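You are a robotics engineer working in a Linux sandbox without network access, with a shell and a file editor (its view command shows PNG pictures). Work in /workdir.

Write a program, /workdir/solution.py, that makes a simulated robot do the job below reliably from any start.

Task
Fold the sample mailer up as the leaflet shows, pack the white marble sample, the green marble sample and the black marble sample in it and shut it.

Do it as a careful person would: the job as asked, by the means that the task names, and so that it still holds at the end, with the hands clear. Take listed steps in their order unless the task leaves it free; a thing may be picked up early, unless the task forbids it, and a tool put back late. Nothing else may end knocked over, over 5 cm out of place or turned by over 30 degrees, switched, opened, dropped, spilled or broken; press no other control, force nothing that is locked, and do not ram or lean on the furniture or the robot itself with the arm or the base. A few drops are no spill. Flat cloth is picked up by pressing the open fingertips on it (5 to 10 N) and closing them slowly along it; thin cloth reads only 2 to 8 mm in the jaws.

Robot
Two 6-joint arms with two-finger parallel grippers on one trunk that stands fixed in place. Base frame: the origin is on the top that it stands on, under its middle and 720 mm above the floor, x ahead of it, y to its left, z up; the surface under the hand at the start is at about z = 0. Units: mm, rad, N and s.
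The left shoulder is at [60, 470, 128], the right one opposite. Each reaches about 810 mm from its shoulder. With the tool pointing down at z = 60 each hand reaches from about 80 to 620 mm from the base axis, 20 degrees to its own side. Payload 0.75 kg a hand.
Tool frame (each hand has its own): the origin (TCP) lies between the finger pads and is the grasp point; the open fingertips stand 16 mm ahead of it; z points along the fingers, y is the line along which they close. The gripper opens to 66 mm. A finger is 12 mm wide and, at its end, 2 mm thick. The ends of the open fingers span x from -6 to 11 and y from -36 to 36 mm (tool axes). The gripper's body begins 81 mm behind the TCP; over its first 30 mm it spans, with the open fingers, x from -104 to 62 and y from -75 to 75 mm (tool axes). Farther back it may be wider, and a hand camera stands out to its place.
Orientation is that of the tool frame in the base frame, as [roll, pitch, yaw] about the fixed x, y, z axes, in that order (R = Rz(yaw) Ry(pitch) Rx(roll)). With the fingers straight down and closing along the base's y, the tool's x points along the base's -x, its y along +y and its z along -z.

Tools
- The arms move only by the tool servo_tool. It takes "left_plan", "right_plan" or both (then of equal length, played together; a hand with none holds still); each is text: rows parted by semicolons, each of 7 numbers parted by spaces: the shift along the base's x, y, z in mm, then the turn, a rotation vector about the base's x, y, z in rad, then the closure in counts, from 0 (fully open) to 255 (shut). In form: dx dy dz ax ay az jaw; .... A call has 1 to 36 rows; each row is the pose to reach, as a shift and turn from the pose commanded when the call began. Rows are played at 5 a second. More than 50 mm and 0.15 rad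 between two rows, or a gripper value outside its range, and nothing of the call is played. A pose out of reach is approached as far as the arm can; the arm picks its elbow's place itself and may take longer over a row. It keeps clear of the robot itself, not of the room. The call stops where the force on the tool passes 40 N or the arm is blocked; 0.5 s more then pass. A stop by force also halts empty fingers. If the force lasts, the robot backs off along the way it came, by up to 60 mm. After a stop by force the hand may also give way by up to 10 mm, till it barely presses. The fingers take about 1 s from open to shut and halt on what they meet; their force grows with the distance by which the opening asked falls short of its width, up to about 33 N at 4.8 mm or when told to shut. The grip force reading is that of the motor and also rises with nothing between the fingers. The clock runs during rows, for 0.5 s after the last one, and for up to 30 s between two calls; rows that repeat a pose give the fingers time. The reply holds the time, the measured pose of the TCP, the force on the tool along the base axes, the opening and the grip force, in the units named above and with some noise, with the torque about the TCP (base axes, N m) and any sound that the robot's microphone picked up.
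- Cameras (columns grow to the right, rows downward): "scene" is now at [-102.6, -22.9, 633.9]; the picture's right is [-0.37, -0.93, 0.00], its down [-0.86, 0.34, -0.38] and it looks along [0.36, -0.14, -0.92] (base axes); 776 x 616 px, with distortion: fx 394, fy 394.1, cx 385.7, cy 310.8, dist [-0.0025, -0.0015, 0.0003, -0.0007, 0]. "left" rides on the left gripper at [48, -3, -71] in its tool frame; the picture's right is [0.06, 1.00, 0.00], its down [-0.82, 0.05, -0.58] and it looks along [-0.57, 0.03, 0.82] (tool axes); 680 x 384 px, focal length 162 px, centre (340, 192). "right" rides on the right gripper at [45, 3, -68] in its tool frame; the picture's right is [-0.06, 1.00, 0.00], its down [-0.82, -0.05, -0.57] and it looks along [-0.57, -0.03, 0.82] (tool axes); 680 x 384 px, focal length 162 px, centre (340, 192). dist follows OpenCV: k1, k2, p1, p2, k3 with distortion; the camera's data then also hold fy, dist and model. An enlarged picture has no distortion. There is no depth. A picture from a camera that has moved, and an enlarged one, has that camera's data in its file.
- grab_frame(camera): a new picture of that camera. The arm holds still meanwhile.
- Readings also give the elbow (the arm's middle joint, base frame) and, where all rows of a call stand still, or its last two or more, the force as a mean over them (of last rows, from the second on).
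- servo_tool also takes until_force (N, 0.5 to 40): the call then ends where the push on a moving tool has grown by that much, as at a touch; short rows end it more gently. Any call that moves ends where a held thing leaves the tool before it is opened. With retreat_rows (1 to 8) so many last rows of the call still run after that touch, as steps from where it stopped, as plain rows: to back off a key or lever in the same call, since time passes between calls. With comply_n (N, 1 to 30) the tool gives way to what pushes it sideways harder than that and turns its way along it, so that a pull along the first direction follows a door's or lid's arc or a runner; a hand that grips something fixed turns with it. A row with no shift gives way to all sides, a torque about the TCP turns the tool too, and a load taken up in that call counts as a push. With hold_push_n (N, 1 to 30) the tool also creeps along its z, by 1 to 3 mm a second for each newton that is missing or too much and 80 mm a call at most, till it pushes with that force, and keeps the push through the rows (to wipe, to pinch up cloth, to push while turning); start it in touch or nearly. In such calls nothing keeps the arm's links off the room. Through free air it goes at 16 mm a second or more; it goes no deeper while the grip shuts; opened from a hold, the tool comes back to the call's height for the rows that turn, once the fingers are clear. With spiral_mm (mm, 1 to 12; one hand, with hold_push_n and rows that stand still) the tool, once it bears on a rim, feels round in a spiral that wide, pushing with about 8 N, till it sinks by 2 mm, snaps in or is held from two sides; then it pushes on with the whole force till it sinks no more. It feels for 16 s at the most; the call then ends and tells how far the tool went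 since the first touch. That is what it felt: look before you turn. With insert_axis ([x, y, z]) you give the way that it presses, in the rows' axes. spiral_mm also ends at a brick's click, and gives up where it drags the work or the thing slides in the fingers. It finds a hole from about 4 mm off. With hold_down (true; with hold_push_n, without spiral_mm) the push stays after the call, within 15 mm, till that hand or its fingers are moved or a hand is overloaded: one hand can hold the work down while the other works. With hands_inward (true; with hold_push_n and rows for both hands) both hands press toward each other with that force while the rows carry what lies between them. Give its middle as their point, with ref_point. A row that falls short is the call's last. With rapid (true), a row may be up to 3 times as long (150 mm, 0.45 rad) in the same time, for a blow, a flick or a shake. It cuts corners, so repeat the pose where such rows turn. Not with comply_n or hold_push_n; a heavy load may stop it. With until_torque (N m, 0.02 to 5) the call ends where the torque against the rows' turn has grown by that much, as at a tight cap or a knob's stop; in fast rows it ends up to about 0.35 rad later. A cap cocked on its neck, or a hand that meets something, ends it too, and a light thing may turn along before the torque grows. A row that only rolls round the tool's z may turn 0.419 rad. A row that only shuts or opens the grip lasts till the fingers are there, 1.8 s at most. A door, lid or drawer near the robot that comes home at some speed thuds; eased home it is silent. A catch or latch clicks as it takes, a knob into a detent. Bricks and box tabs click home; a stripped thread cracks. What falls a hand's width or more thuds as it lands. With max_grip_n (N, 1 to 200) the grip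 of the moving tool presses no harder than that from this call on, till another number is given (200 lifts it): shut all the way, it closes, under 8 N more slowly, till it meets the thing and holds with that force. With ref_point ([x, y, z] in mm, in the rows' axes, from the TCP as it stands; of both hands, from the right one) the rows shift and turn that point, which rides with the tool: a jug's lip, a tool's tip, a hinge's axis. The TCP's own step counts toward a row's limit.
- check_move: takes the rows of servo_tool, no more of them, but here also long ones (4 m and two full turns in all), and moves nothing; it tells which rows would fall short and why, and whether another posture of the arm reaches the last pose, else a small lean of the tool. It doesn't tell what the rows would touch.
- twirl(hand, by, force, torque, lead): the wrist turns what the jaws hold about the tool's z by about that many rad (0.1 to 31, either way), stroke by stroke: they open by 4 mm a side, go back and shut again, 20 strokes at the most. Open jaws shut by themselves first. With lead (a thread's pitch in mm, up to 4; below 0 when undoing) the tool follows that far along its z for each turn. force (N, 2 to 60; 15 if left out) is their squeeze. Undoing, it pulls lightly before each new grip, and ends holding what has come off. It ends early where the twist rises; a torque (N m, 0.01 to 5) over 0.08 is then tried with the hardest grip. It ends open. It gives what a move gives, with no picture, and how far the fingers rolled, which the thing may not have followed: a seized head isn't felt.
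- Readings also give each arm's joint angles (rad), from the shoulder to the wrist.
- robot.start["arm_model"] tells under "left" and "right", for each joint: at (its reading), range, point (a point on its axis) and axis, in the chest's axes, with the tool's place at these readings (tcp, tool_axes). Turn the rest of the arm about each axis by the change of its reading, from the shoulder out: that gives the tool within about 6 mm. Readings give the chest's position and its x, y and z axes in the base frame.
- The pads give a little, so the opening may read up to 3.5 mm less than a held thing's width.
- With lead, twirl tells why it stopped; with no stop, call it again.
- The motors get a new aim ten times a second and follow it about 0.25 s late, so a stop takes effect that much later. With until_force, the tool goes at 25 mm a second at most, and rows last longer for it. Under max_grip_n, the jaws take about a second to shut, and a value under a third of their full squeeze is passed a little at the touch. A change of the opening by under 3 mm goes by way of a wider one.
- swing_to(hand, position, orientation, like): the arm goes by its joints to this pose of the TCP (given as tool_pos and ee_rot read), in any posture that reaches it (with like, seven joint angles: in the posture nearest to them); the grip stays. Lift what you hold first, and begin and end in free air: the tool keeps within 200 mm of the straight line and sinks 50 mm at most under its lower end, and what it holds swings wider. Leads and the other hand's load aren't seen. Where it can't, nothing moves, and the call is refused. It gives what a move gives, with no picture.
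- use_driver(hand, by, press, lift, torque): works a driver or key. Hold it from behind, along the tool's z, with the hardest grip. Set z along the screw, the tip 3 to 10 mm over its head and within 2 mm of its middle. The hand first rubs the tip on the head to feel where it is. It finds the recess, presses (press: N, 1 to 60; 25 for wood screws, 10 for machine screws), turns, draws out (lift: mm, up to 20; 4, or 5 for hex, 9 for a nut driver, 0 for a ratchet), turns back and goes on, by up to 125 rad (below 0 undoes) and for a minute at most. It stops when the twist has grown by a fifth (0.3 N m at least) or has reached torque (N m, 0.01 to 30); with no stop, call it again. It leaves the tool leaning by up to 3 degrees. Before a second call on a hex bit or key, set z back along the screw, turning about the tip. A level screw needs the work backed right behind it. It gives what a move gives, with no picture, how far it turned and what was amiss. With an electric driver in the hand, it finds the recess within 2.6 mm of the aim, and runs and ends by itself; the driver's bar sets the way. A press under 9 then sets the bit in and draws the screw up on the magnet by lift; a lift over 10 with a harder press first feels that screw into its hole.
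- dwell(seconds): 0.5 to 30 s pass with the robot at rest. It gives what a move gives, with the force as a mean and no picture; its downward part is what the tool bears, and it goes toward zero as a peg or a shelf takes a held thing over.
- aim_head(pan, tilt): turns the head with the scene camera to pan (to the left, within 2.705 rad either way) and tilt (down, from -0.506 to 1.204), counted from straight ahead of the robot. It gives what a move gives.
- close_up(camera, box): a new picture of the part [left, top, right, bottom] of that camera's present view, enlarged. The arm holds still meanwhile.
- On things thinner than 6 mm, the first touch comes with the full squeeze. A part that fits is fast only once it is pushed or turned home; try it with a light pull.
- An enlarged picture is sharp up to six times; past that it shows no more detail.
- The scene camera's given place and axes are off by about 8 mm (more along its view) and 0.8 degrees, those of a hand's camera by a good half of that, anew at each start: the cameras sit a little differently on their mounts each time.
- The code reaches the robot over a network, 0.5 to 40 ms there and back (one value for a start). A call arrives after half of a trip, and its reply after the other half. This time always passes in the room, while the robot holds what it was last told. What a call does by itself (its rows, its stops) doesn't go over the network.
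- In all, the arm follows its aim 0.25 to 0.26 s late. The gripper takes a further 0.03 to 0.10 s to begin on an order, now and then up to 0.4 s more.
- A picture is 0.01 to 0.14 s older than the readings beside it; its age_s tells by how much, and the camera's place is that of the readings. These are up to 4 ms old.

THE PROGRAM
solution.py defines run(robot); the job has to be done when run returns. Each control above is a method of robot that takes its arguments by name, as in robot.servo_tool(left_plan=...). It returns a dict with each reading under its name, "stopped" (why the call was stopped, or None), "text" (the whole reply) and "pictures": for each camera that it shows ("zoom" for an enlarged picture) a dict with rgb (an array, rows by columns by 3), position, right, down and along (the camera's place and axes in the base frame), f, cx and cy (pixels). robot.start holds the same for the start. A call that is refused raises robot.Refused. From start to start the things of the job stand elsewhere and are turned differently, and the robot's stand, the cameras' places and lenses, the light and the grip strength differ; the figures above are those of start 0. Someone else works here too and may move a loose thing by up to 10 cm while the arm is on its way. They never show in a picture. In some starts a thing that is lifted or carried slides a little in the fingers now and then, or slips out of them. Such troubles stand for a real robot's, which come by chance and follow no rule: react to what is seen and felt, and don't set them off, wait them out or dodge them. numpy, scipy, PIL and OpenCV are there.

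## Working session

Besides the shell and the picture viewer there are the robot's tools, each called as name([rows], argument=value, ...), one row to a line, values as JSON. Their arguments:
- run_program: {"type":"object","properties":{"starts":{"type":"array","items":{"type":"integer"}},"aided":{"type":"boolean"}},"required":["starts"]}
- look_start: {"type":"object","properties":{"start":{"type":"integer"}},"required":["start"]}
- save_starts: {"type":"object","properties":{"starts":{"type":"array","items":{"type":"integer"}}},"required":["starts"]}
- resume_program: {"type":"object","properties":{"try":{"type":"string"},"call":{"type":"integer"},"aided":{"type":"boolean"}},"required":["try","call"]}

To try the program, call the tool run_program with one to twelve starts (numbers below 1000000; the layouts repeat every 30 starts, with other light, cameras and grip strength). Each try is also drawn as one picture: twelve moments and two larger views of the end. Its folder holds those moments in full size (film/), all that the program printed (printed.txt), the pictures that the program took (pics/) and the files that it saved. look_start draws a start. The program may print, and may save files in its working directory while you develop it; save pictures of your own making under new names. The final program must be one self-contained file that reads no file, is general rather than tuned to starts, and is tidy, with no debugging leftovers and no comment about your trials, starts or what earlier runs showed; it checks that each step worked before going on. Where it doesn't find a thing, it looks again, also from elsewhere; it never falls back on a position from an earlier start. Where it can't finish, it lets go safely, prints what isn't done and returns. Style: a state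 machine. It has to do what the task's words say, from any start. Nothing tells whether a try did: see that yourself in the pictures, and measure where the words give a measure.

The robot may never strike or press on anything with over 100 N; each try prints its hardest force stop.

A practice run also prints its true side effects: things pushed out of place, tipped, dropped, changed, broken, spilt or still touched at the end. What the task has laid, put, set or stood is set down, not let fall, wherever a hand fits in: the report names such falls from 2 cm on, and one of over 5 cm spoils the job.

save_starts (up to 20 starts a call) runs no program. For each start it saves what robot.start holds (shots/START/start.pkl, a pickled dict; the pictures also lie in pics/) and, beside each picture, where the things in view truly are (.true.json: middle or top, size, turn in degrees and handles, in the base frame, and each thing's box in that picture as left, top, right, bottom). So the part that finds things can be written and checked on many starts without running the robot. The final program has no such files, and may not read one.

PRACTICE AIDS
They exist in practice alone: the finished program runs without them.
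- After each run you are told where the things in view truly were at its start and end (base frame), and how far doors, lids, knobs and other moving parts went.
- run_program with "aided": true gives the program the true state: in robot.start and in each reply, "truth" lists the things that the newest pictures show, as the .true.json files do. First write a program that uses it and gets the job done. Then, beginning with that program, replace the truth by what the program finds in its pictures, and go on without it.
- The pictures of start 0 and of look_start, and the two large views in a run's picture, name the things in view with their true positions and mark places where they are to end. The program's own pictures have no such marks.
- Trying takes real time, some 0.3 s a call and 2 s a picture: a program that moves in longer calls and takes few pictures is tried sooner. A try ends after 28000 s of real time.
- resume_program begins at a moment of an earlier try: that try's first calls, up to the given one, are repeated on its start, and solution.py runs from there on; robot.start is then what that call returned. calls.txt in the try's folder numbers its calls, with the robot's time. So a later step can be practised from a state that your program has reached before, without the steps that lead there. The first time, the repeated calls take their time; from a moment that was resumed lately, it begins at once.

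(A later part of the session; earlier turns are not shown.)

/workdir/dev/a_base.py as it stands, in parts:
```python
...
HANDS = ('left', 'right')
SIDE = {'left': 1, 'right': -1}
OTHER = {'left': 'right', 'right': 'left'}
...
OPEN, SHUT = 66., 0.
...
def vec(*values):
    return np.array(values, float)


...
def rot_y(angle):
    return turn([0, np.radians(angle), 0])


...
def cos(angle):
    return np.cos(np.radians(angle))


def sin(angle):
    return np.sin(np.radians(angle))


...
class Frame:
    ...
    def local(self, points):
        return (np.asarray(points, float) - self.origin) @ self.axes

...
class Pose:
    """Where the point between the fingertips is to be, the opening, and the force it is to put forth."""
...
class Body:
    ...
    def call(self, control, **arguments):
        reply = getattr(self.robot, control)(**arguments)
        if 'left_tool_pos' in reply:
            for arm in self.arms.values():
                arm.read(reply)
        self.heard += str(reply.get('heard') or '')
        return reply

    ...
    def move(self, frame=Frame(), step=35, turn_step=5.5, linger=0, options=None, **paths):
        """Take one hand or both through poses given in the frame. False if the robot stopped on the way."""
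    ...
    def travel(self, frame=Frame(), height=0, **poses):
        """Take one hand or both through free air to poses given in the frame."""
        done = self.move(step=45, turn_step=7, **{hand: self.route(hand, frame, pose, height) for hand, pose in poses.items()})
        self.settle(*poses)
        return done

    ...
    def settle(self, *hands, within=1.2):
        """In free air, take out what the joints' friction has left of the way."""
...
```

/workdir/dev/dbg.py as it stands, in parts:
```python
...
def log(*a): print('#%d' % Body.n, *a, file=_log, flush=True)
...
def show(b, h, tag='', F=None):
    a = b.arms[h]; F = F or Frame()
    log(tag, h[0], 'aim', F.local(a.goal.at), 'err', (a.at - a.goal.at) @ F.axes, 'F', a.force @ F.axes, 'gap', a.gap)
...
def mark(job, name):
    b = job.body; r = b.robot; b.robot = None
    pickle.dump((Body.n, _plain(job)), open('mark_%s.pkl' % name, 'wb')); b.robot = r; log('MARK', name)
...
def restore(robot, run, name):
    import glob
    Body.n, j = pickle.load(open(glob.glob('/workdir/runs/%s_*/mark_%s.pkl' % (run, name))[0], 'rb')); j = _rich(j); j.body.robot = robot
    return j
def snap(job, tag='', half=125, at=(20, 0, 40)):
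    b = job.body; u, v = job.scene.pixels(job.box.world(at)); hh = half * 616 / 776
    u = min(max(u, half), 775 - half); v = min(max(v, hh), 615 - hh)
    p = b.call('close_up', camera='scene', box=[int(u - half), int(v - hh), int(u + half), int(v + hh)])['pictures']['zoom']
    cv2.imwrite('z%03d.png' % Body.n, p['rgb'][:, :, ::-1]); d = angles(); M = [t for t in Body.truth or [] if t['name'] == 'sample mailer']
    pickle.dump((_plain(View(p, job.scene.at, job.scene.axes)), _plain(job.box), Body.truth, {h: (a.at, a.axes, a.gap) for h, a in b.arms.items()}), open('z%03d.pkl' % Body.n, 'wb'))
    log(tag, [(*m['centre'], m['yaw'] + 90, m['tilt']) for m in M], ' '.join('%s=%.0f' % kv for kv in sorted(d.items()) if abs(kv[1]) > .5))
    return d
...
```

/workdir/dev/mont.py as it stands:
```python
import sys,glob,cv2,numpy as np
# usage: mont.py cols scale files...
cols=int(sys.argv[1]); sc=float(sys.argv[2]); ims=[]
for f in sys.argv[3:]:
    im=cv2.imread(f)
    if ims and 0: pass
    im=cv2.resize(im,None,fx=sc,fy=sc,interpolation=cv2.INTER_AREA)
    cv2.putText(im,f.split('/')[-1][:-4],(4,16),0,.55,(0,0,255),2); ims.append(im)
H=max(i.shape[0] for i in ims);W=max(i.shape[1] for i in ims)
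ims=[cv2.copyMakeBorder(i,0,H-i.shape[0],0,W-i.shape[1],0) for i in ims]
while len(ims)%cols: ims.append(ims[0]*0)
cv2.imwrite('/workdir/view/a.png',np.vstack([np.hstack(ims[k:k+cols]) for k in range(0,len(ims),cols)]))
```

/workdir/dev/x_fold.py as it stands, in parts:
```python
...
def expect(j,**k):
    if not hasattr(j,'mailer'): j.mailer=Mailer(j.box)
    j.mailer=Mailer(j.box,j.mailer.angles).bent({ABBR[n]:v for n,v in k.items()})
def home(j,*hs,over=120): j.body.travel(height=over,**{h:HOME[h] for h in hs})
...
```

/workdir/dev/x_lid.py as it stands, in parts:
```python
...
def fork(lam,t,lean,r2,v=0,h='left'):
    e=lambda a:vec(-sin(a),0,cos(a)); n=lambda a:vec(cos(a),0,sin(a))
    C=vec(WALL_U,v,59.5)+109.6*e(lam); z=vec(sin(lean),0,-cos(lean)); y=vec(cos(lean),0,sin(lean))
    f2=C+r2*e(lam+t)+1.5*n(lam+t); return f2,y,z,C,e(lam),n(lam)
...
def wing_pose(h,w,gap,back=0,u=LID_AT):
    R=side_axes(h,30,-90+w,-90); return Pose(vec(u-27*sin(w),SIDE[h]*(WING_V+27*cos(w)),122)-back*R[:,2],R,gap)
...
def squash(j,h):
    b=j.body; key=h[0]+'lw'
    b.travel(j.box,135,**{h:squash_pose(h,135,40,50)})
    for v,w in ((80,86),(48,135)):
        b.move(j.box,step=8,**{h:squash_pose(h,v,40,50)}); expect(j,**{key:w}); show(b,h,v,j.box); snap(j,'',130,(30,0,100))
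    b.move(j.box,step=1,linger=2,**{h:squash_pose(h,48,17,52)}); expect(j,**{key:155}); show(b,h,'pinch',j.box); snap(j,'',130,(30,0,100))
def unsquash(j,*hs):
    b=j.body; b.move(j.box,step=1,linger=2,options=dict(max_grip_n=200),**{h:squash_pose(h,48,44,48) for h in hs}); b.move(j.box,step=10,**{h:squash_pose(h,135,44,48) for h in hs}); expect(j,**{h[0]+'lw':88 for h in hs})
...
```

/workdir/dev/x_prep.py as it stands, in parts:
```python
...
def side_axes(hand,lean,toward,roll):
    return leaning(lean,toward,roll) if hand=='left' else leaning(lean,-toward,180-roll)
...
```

View /workdir/view/a.png

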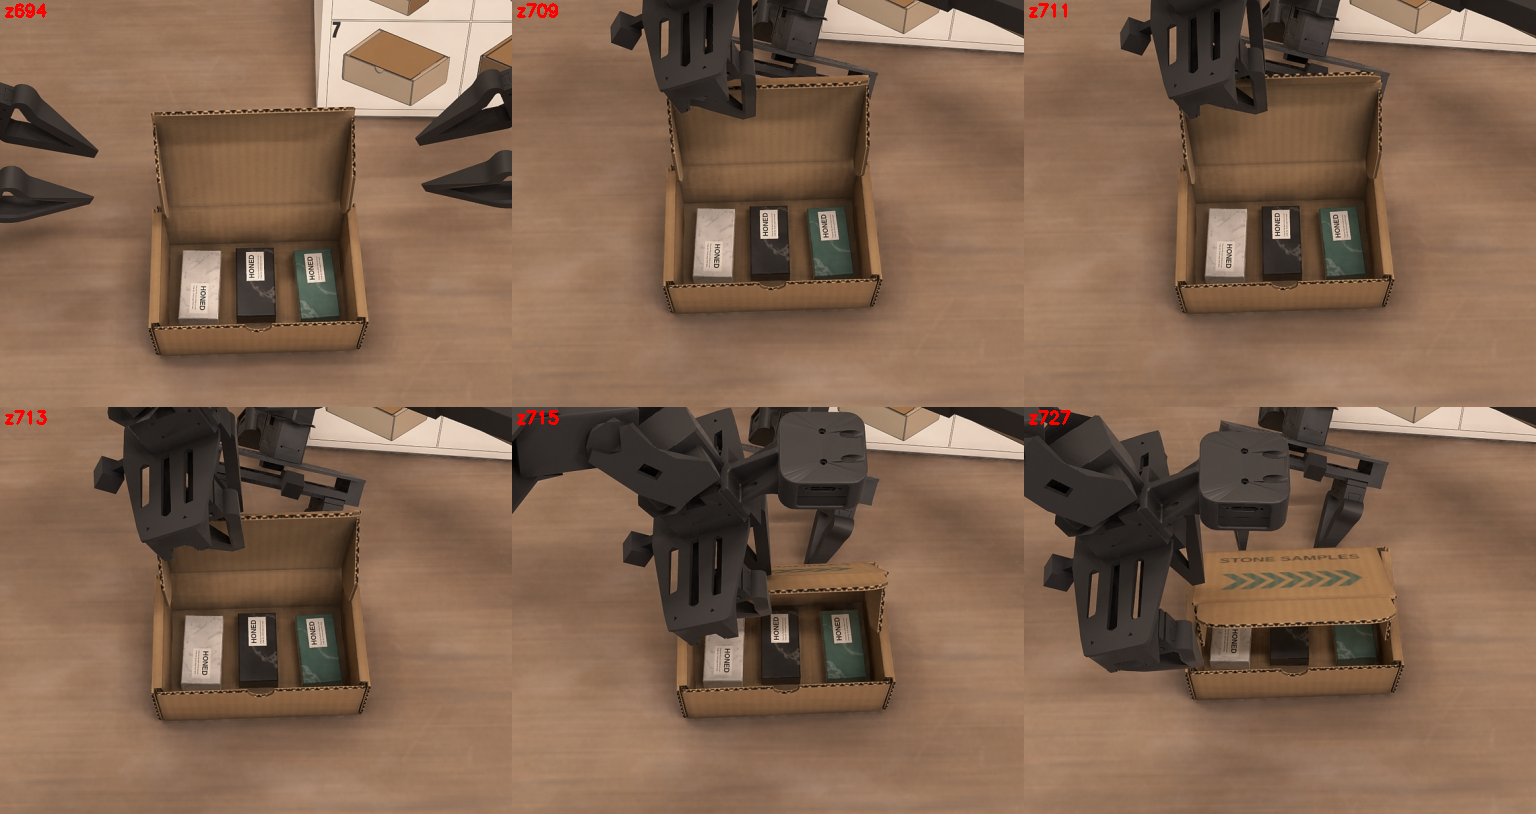

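```bash
cd /workdir; cat >> dev/x_lid.py <<'EOF'
def backstop(j,o):
    b=j.body; s=SIDE[o]; R=side_axes(o,34,-150,BROLL)
    b.move(j.box,step=45,turn_step=7,**{o:[Pose((85,s*175,120),gap=0)]})
    b.travel(j.box,60,**{o:Pose((90,s*150,45),R,SHUT)}); b.move(j.box,**{o:[Pose((78,0,32)),Pose((64,0,28))]}); b.settle(o)
BROLL=90
def shut4(j,h):
    b=j.body; s=SIDE[h]; o=OTHER[h]; V=s*8; R=side_axes(h,20,-90,-90)
    def P(lam,t,r2=26,more=0):
        lean=np.interp(lam,(20,70),(0,28)); f2,y,z,C,e,n=fork(lam,t,lean,r2,V)
        gap=(C+1.5*n-f2)@n/(y@n)+more
        return Pose(f2+gap/2*y+[2,0,0],rot_y(-lean)@R,gap)
    first=P(0,42,32,16); b.travel(j.box,215,**{h:Pose(first.at+[0,0,12],first.axes,first.gap)})
    def go(*way):
        b.move(j.box,step=6,**{h:[P(*p) for p in way]}); expect(j,l=way[-1][0],tf=way[-1][1]); show(b,h,way[-1],j.box); snap(j,'',130,(0,0,90))
    go((0,42,32,16),(0,65,34,8),(0,85,36,4)); go((0,100,38,2))
    unsquash(j,o); snap(j,'left off',130,(0,0,90))
    go((5,104,38),(12,104,38),(20,104,38)); go((28,104,38),(36,104,38))
    backstop(j,o); mark(j,'stop')
    go((46,106,38),(56,110,38)); go((63,111,38)); go((70,110,34))
    g=b.arms[h].goal; tip=j.box.local(g.at)+g.gap/2*vec(cos(28),0,sin(28)); log('tip',tip)
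    b.move(j.box,step=5,**{h:Pose(tip-[33,0,3],R,OPEN)}); snap(j,'',130,(0,0,60))
    b.move(j.box,step=5,**{h:[Pose((-20-33,V,68),push=(0,0,-3)),Pose((-20-33,V,62),push=(0,0,-5))]}); expect(j,l=90,tf=90); show(b,h,'down',j.box); snap(j,'down',130,(0,0,60)); mark(j,'down'); b.call('dwell',seconds=8)
    b.move(j.box,step=4,**{h:Pose((-20-33,V,85))}); b.move(j.box,**{h:Pose((-20-33,s*60,150)),o:Pose((80,-s*120,120))}); snap(j,'free',130,(0,0,60)); home(j,*HANDS,over=150); snap(j,'end',100,(0,0,40)); b.call('dwell',seconds=30); snap(j,'end',100,(0,0,40))
EOF
cat > dev/e23.py <<'EOF'
def run(robot):
    j=restore(robot,'047','wings'); b=j.body
    for h in HANDS[::-1]:
        b.move(j.box,linger=3,**{h:wing_pose(h,55,24)}); b.move(j.box,**{h:wing_pose(h,55,24,60)}); squash(j,h)
    unsquash(j,'right'); mark(j,'squashed')
    shut4(j,'right')
EOF
for r in 90 -90; do sed -i "s/^BROLL=.*/BROLL=$r/" dev/x_lid.py; dev/mk.sh a_base.py b_vision.py c_model.py dbg.py x_prep.py x_fold.py x_lid.py e23.py; echo roll $r; dev/D; done
```

```text
roll 90
roll -90
   l [64. -0. 28.] q456 [ 0.6  1.4 -1.9] hand 8  
   r [-21.  -8.  92.] q456 [-0.3  0.8 -0.1] hand 10  
   r [-39.  -8.  81.] q456 [ 0.2  0.9 -0.5] hand 8   
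   r [-53.  -8.  62.] q456 [ 0.2  0.8 -0.5] hand 9 
   r [-53.  -8.  85.] q456 [ 0.2  0.9 -0.5] hand 11 
```

```bash
cd /workdir; sed -i "s/^BROLL=.*/BROLL=90/" dev/x_lid.py; dev/mk.sh a_base.py b_vision.py c_model.py dbg.py x_prep.py x_fold.py x_lid.py e23.py
```

```text
(no output)
```

resume_program(try="047_start29", call=668, aided=true)

```text
start 29: the program ran to its end; ended at 1273 s after 67 calls; force stops 0; side effects: none; picture: runs/049_start29/film.png
truly, at the start (base frame, mm): sample mailer middle [56.0, -273.0, 2.0], turned -98.0 degrees; marble sample middle [264.0, -22.0, 8.0], turned -92.0 degrees; sample mailer inside top [60.0, -274.0, 3.0], turned -98.0 degrees; marble sample middle [400.0, -10.0, 8.0], turned -176.0 degrees; marble sample middle [221.0, 112.0, 8.0], turned -149.0 degrees; tumbler barrel middle [415.0, 425.0, 50.0], turned -90.0 degrees; thumb nut middle [395.0, 315.0, 8.0], turned 90.0 degrees; barrel lid middle [295.0, 315.0, 13.0], turned -90.0 degrees; tumbler frame middle [365.0, 663.0, 48.0], turned -90.0 degrees; leaflet middle [628.0, 640.0, 133.0], turned -90.0 degrees; sample mailer tuck flap middle [303.0, -308.0, 2.0], turned to -0.0 degrees (shut 90.0, open 0.0); leaflet middle [510.0, -277.0, 133.0], turned -85.0 degrees; sample mailer right lid wing middle [211.0, -394.0, 2.0], turned to 0.0 degrees (shut 90.0, open 0.0); sample mailer lid middle [223.0, -297.0, 2.0], turned to -0.0 degrees (shut 90.0, open 0.0); sample mailer right back ear middle [124.0, -394.0, 2.0], turned to 0.0 degrees (shut 90.0, open 0.0); sample mailer back wall middle [140.0, -285.0, 2.0], turned to -0.0 degrees (shut 90.0, open 0.0)
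truly, at the end (base frame, mm): sample mailer middle [244.0, -3.0, 2.0], turned -89.0 degrees; marble sample middle [248.0, 47.0, 11.0], turned 178.0 degrees; sample mailer inside top [248.0, -3.0, 3.0], turned -89.0 degrees; marble sample middle [249.0, -58.0, 11.0], turned 4.0 degrees; marble sample middle [250.0, -3.0, 11.0], turned 1.0 degrees; barrel lid middle [295.0, 315.0, 13.0], turned -90.0 degrees; tumbler barrel middle [415.0, 425.0, 50.0], turned -90.0 degrees; thumb nut middle [395.0, 315.0, 8.0], turned 90.0 degrees; bearing block middle [240.0, 585.0, 14.0], turned -93.0 degrees; bearing block middle [240.0, 645.0, 14.0], turned -80.0 degrees; leaflet middle [540.0, -282.0, 133.0], turned -92.0 degrees; sample mailer left wall top middle [243.0, 82.0, 60.0], turned to 80.8 degrees (shut 90.0, open 0.0); sample mailer left outer wall middle [243.0, 85.0, 31.0], turned to 89.6 degrees (shut 90.0, open 0.0); sample mailer left inner wall middle [243.0, 78.0, 32.0], turned to 98.4 degrees (shut 90.0, open 0.0); sample mailer left front ear middle [210.0, 81.0, 30.0], turned to 89.5 degrees (shut 90.0, open 0.0); sample mailer left lid wing middle [244.0, 71.0, 36.0], turned to 96.1 degrees (shut 90.0, open 0.0)
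truly, parts that move: sample mailer tuck flap turns from 90 (shut) to 0 (open) degrees: -0 at the start, -0 to 115.7 on the way, 87.7 at the end; sample mailer right lid wing turns from 90 (shut) to 0 (open) degrees: 0 at the start, 0 to 160.8 on the way, 92.4 at the end; sample mailer lid turns from 90 (shut) to 0 (open) degrees: -0 at the start, -0 to 91.8 on the way, 91.8 at the end; sample mailer right back ear turns from 90 (shut) to 0 (open) degrees: 0 at the start, 0 to 89.5 on the way, 89.5 at the end; sample mailer back wall turns from 90 (shut) to 0 (open) degrees: -0 at the start, -0 to 90.7 on the way, 90.7 at the end; sample mailer left lid wing turns from 90 (shut) to 0 (open) degrees: 55.6 at the start, 49.3 to 161.7 on the way, 96.1 at the end; sample mailer left wall top turns from 90 (shut) to 0 (open) degrees: 80.8 at the start, 80.8 to 80.8 on the way, 80.8 at the end; sample mailer right wall top turns from 90 (shut) to 0 (open) degrees: 79.7 at the start, 79.7 to 79.7 on the way, 79.7 at the end
```

```bash
cd /workdir; dev/L 80 170 | sed 's/ [lr][bf]e=90//g; s/ [lr]ow=90//g; s/ [lr]wt=8[01]//g; s/ [lr]iw=[0-9]*//g'
```

```text
/workdir/runs/049_start29
#673 80 r aim [ 50. -80. 118.] err [ 0.2 -0.6 -0.3] F [-2.3 -3.4 0.2] gap 40.1
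#674 @246,-3,0.0 l=4 llw=55 rlw=94
#675 48 r aim [ 50. -48. 118.] err [-1.8 -0. -1. ] F [-3. -2.3 0.5] gap 40.1
#676 @247,-2,0.0 l=4 llw=55 rlw=138 tf=47
#677 pinch r aim [ 52. -48. 118.] err [ 0.5 0.6 -0. ] F [-2.3 -2.1 0.6] gap 14.9
#678 @246,-3,0.0 l=4 llw=55 rlw=161 tf=47
#685 80 l aim [ 50. 80. 118.] err [ 0.5 1.7 -2.1] F [-2. 3.5 1.5] gap 39.6
#686 @246,-2,0.0 l=1 llw=98 rlw=157 tf=47
#687 48 l aim [ 50. 48. 118.] err [-4.2 -0.2 -1.3] F [-2.2 1.6 -0.2] gap 39.9
#688 @246,-3,0.0 bw=86 l=1 llw=134 rlw=157 tf=47
#689 pinch l aim [ 52. 48. 118.] err [-0.5 0.4 -1.1] F [-0.8 0.9 0.8] gap 16.5
#690 @245,-3,2.0 bw=86 l=2 llw=159 rlw=158 tf=47
#692 MARK squashed
#697 (0, 85, 36, 4) r aim [ 43.5 -8. 173.7] err [ 3.4 -0.3 6.2] F [2.8 3.2 3.7] gap 40.8
#698 @245,-3,1.0 bw=86 fw=88 l=3 llw=161 rlw=95 tf=80
#699 (0, 100, 38, 2) r aim [ 41.5 -8. 164. ] err [ 3.2 -0.2 3.8] F [ 1. -0.8 4.7] gap 40.8
#700 @245,-3,1.0 bw=86 l=4 llw=162 rlw=95 tf=99
#703 left off @245,-3,1.0 bw=86 l=5 llw=96 rlw=95 tf=101
#704 (20, 104, 38) r aim [ 9.4 -8. 142.5] err [3.5 0.1 8.7] F [2.2 1.6 4.6] gap 40.8
#705 @245,-3,1.0 bw=88 l=17 llw=96 rlw=95 tf=103
#706 (36, 104, 38) r aim [ -9.9 -8. 123.4] err [2. 1.8 8.9] F [1. 2.2 3.2] gap 44.0
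#707 @245,-3,1.0 bw=89 fw=88 l=30 llw=96 rlw=95 tf=108
#715 MARK stop
#716 (56, 110, 38) r aim [-21.1 -8. 92.3] err [-3.6 3.6 3.6] F [0.9 0.6 3.2] gap 47.0
#717 @245,-3,1.0 bw=90 fw=88 l=55 llw=96 rlw=95 tf=115
#718 (63, 111, 38) r aim [-22.5 -8. 81.5] err [-3.4 3.5 4.4] F [-2. -1.3 4.2] gap 48.6
#719 @245,-3,1.0 bw=90 fw=88 l=60 llw=96 rlw=95 tf=114
#720 (70, 110, 34) r aim [-25.7 -8. 73.7] err [-2.3 3.9 4.5] F [-0.4 0.3 4.9] gap 46.8
#721 @245,-3,1.0 bw=90 fw=88 l=67 llw=96 rlw=95 tf=116
#721 tip [-5.5 -8. 84.4]
#723 @246,-3,1.0 bw=90 fw=88 l=67 llw=96 rlw=95 tf=101
#724 down r aim [-53. -8. 62.] err [ 2.7 -2.6 -1.4] F [ 0.5 -4. 12.8] gap 65.8
#725 down @244,-4,1.0 bw=91 fw=88 l=92 rlw=92 tf=88
#725 MARK down
#729 free @244,-3,1.0 l=92 llw=96 rlw=92
#733 end @244,-3,1.0
#735 end @244,-3,1.0
```

```bash
cd /workdir; python3 dev/mont.py 3 0.66 runs/049_start29/z{700,707,719,723,725,735}.png
```

```text
(no output)
```

View /workdir/view/a.png

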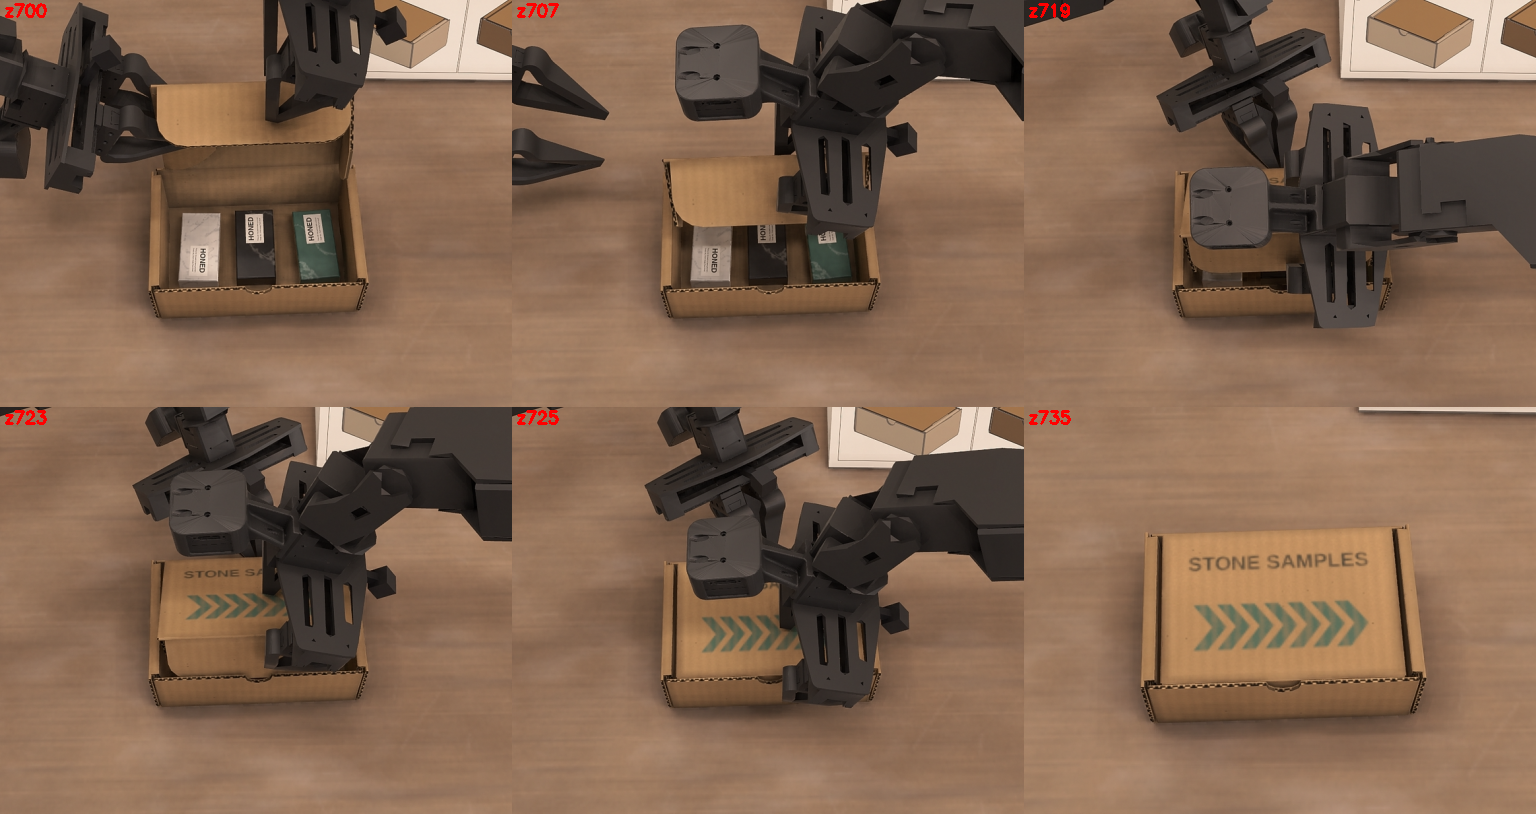

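```bash
cd /workdir; python3 - <<'EOF'
import json,glob
for s in range(30):
    T={}
    for f in sorted(glob.glob(f'shots/{s}/pics/*.true.json')):
        d=json.load(open(f)); d=d if isinstance(d,list) else d.get('things',d)
        for t in d:
            c=t.get('centre') or t.get('middle') or t.get('top')
            if c: T[(t['name'],round(c[0]),round(c[1]))]=t
    g=lambda n:[(k[1],k[2],round(t.get('yaw',0))) for k,t in T.items() if k[0]==n]
    oth=[(k[0][:6],k[1],k[2]) for k,t in T.items() if 'mailer' not in k[0] and k[0] not in('marble sample','leaflet') and k[2]<400]
    print(s,'M',[(x,y,a+90) for x,y,a in g('sample mailer')],'S',g('marble sample'),'L',[l for l in g('leaflet') if l[1]<400],oth)
print([t for k,t in T.items() if k[0]=='leaflet'])
EOF
```

```text
0 M [(109, -279, -17)] S [(293, 80, 5), (183, 76, 133), (283, -63, -33)] L [(596, -225, -97)] []
1 M [(74, -260, 5)] S [(231, 52, 55), (269, -78, -172), (369, 60, -118)] L [] [('thumb ', 395, 315), ('barrel', 295, 315)]
2 M [(72, -255, -6)] S [(472, 5, -123), (234, 56, 136), (126, 25, -139)] L [] [('thumb ', 395, 315), ('barrel', 295, 315)]
3 M [(63, -210, 14)] S [(270, 44, 75), (388, -59, -134), (352, 62, 178)] L [(607, -271, -94)] [('thumb ', 395, 315), ('barrel', 295, 315)]
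4 M [(91, -269, -18)] S [(362, -88, 136), (171, -30, 154), (406, 58, -23)] L [(585, -275, -98)] [('barrel', 295, 265)]
5 M [(175, -325, -12)] S [(102, 48, -111), (265, -75, -72), (292, 95, -152)] L [] [('thumb ', 395, 315), ('barrel', 295, 315)]
6 M [(107, -240, -24)] S [(180, 37, 163), (243, 137, -84), (280, -41, 114)] L [] [('thumb ', 395, 315), ('barrel', 295, 315)]
7 M [(137, -279, 3)] S [(316, -68, 75), (328, 143, 67), (212, -38, 68)] L [] [('thumb ', 395, 315), ('barrel', 295, 315)]
8 M [(200, -261, 5)] S [(264, -31, 39), (401, -92, -7), (259, 165, -79)] L [] [('thumb ', 395, 315), ('barrel', 295, 315)]
9 M [(185, -263, -33)] S [(194, 81, 9), (247, -27, 71), (332, 53, 104)] L [] [('thumb ', 395, 315), ('barrel', 295, 315)]
10 M [(133, -282, 5)] S [(186, -36, -23), (299, 44, 48), (145, 108, -71)] L [(561, -265, -79)] []
11 M [(98, -298, 4)] S [(264, -32, 88), (328, 62, -142), (353, -52, 77)] L [(498, -245, -89)] [('thumb ', 395, 315), ('barrel', 295, 315)]
12 M [(76, -232, -17)] S [(140, 18, -151), (283, 76, 125), (452, 37, 167)] L [(520, -271, -86)] [('thumb ', 395, 315), ('barrel', 295, 315)]
13 M [(89, -215, 9)] S [(199, 66, -53), (349, -64, 36), (313, 55, -179)] L [] [('thumb ', 395, 315), ('barrel', 295, 315)]
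14 M [(48, -274, -12)] S [(243, 7, -78), (275, -87, -58), (370, 44, -60)] L [] [('thumb ', 395, 315), ('barrel', 295, 315)]
15 M [(49, -168, -9)] S [(406, 25, 5), (388, -48, -180), (261, 101, -48)] L [] [('barrel', 295, 315), ('thumb ', 395, 315)]
16 M [(192, -247, -32)] S [(230, 10, 22), (364, -67, -74), (333, 32, 60)] L [] [('thumb ', 395, 315), ('barrel', 295, 315)]
17 M [(61, -285, 17)] S [(266, -11, -158), (419, 94, -171), (157, 151, 11)] L [(521, -255, -69)] [('thumb ', 395, 315), ('barrel', 295, 315)]
18 M [(143, -209, -16)] S [(257, 136, -43), (311, -71, 71), (406, 109, 40)] L [] []
19 M [(215, -337, 253)] S [(10, -150, -53), (289, -99, 78), (187, -22, -10)] L [] [('tumble', 415, 325), ('thumb ', 395, 215)]
20 M [(69, -249, 30)] S [(228, 51, 114), (354, -76, -54), (344, 34, 149)] L [(561, -257, -83)] [('thumb ', 395, 315), ('barrel', 295, 315)]
21 M [(117, -240, -10)] S [(357, -85, -18), (98, 36, 167), (240, -90, 0)] L [] [('thumb ', 395, 315), ('barrel', 295, 315)]
22 M [(35, -254, -3)] S [(123, 72, -92), (320, -77, -84), (233, 36, -48)] L [(587, -164, -88)] []
23 M [(168, -285, -30)] S [(126, 27, -102), (237, 30, -53), (353, 13, 2)] L [] [('thumb ', 395, 315), ('barrel', 295, 315)]
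24 M [(64, -270, -18)] S [(246, -31, 180), (326, 21, 91), (285, 112, -38)] L [] [('thumb ', 395, 315), ('barrel', 295, 315)]
25 M [(18, -180, -26)] S [(190, -102, 125), (326, -115, -7), (124, 56, 19)] L [(504, -223, -90)] [('barrel', 245, 265), ('thumb ', 345, 265)]
26 M [(214, -334, -17)] S [(316, -27, 152), (200, -2, -118), (387, -120, -122)] L [] [('thumb ', 395, 315), ('barrel', 295, 315)]
27 M [(138, -288, -12)] S [(315, -81, -42), (421, -93, 71), (200, 53, 173)] L [] [('thumb ', 395, 315), ('barrel', 295, 315)]
28 M [(183, -208, 2)] S [(243, 157, -119), (297, -30, 33), (409, 49, -36)] L [(577, -143, -90)] []
29 M [(56, -273, -8)] S [(264, -22, -92), (400, -10, -176), (221, 112, -149)] L [(510, -277, -85)] [('thumb ', 395, 315), ('barrel', 295, 315)]
[{'name': 'leaflet', 'centre': [628.0, 640.0, 133.0], 'size': [420.0, 193.0, 265.0], 'yaw': -90.0, 'tilt': 0, 'foot_top_z': [0.0, 265.0], 'box': [-10, 108, 99, 297]}, {'name': 'leaflet', 'centre': [510.0, -277.0, 133.0], 'size': [420.0, 193.0, 265.0], 'yaw': -85.0, 'tilt': 0, 'foot_top_z': [0.0, 265.0], 'box': [308, 52, 534, 272]}]
```

```bash
cd /workdir; python3 dev/mont.py 4 0.5 $(for s in 1 2 4 5 8 15 17 18 19 22 25 26; do echo shots/$s/pics/000_scene.png; done); python3 - <<'EOF'
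import pickle
for s in (1,2,4,5,8,15,17,18,19,22,25,26):
    st=pickle.load(open(f'/workdir/shots/{s}/start.pkl','rb')); print(s,st['left_tool_pos'],st['right_tool_pos'],st['head pan, tilt'] if 'head pan, tilt' in st else [k for k in st if 'head' in k], st['chest position'] if 'chest position' in st else '')
EOF
```

```text
1 [394.5, 469.9, 201.9] [276.7, -403.1, 331.0] [-0.298, 1.201] [0.0, -0.1, 127.9]
2 [395.5, 468.7, 263.8] [250.4, -373.1, 270.9] [-0.644, 1.065] [0.0, -0.0, 128.0]
4 [286.7, -12.1, 201.9] [368.1, -433.4, 314.0] [-0.175, 1.051] [-0.1, -0.1, 128.0]
5 [395.8, 468.5, 255.5] [322.8, -454.6, 263.2] [-0.393, 1.148] [-0.1, 0.1, 127.9]
8 [395.9, 468.4, 285.5] [365.6, -427.3, 292.5] [-0.318, 0.822] [0.0, -0.1, 128.0]
15 [349.3, 40.2, 202.2] [273.4, -224.5, 329.4] [-0.422, 1.065] [0.0, 0.1, 128.1]
17 [396.0, 471.6, 268.3] [347.4, -450.8, 275.6] [-0.278, 1.061] [0.0, 0.2, 128.0]
18 [286.8, -1.8, 201.7] [339.7, -339.3, 301.6] [-0.379, 1.201] [0.2, -0.0, 128.0]
19 [394.2, 468.8, 201.9] [300.6, -424.9, 312.3] [-0.757, 1.201] [0.0, 0.1, 127.8]
22 [287.1, -4.1, 201.7] [275.6, -315.5, 312.0] [-0.656, 1.065] [0.2, 0.0, 128.0]
25 [287.2, -10.4, 201.9] [342.7, -424.3, 231.3] [-0.483, 1.201] [0.1, 0.1, 128.2]
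26 [395.5, 470.5, 266.7] [319.3, -480.6, 273.0] [-0.435, 1.079] [0.1, -0.1, 128.2]
```

View /workdir/view/a.png

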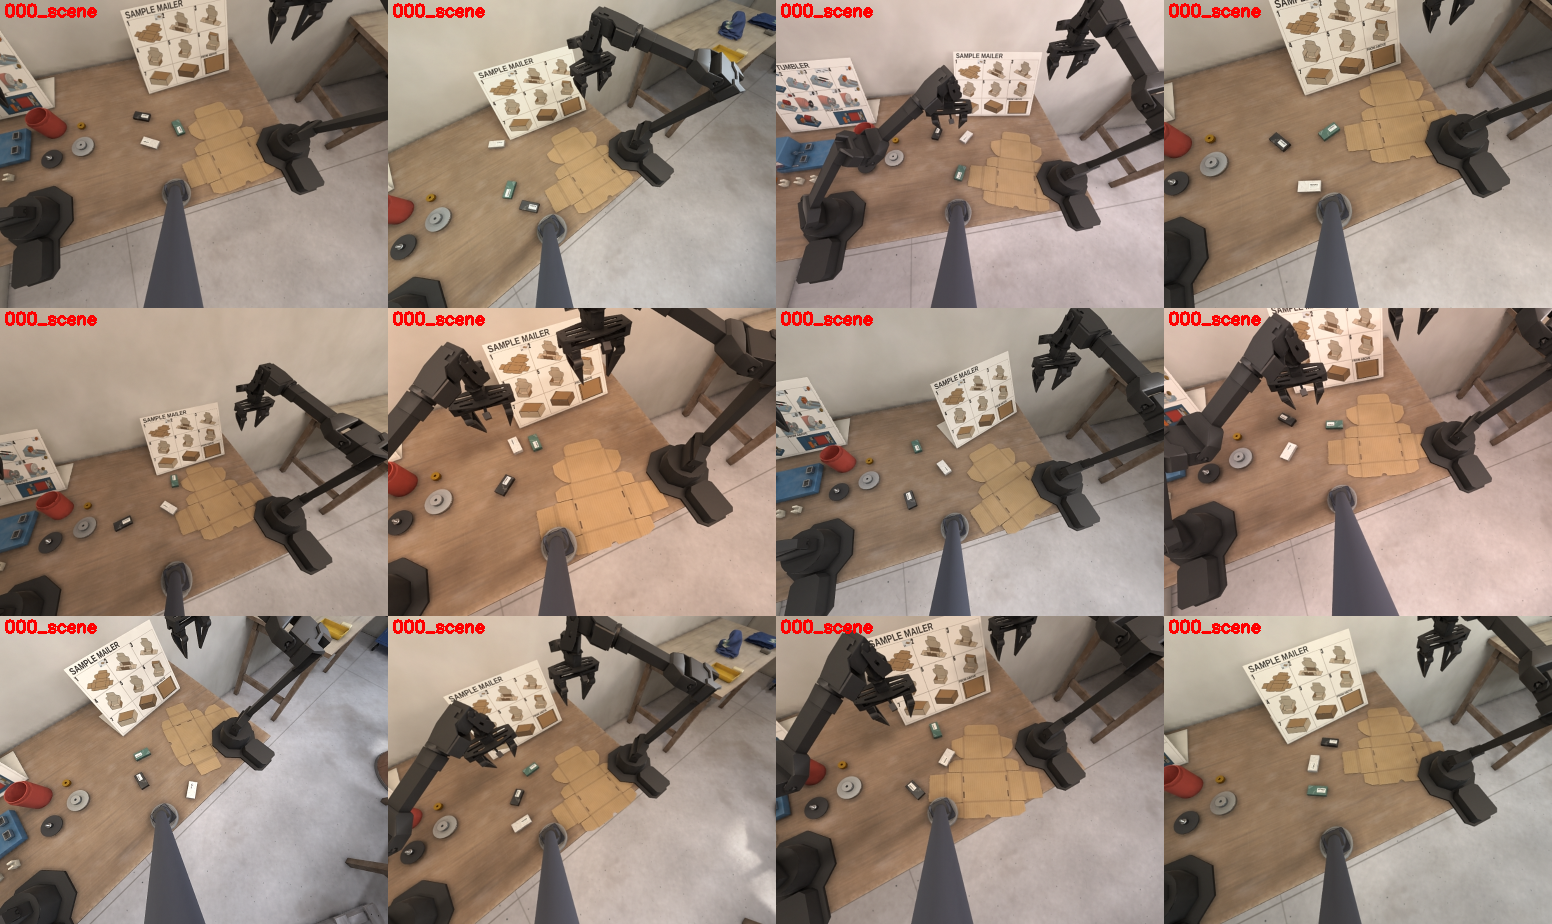

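```bash
cd /workdir; cat > dev/chroma.py <<'EOF'
import cv2,numpy as np,sys
out=[]
for f in sys.argv[1:]:
    im=cv2.imread(f)[:,:,::-1].astype(np.float32); L=np.log(cv2.GaussianBlur(im,(0,0),1)+4)
    s=L[...,0]-L[...,2]; g=L[...,1]-.5*(L[...,0]+L[...,2])
    g0=np.median(g[(s>np.percentile(s,60))]); 
    a=cv2.applyColorMap(np.clip(s/.9*255,0,255).astype(np.uint8),cv2.COLORMAP_JET); b=cv2.applyColorMap(np.clip((g-g0+.05)/.17*255,0,255).astype(np.uint8),cv2.COLORMAP_JET)
    out.append(np.vstack([cv2.resize(x,(388,308),interpolation=cv2.INTER_AREA) for x in (im[:,:,::-1].astype(np.uint8),a,b)]))
cv2.imwrite('view/a.png',np.hstack(out))
EOF
ls runs/037*/z*.png | tail -3; python3 dev/chroma.py shots/15/pics/000_scene.png shots/17/pics/000_scene.png $(ls runs/037*/z*.png | sed -n 9p) runs/047_start29/z645.png
```

```text
runs/037_start29/z475.png
runs/037_start29/z477.png
runs/037_start29/z480.png
```

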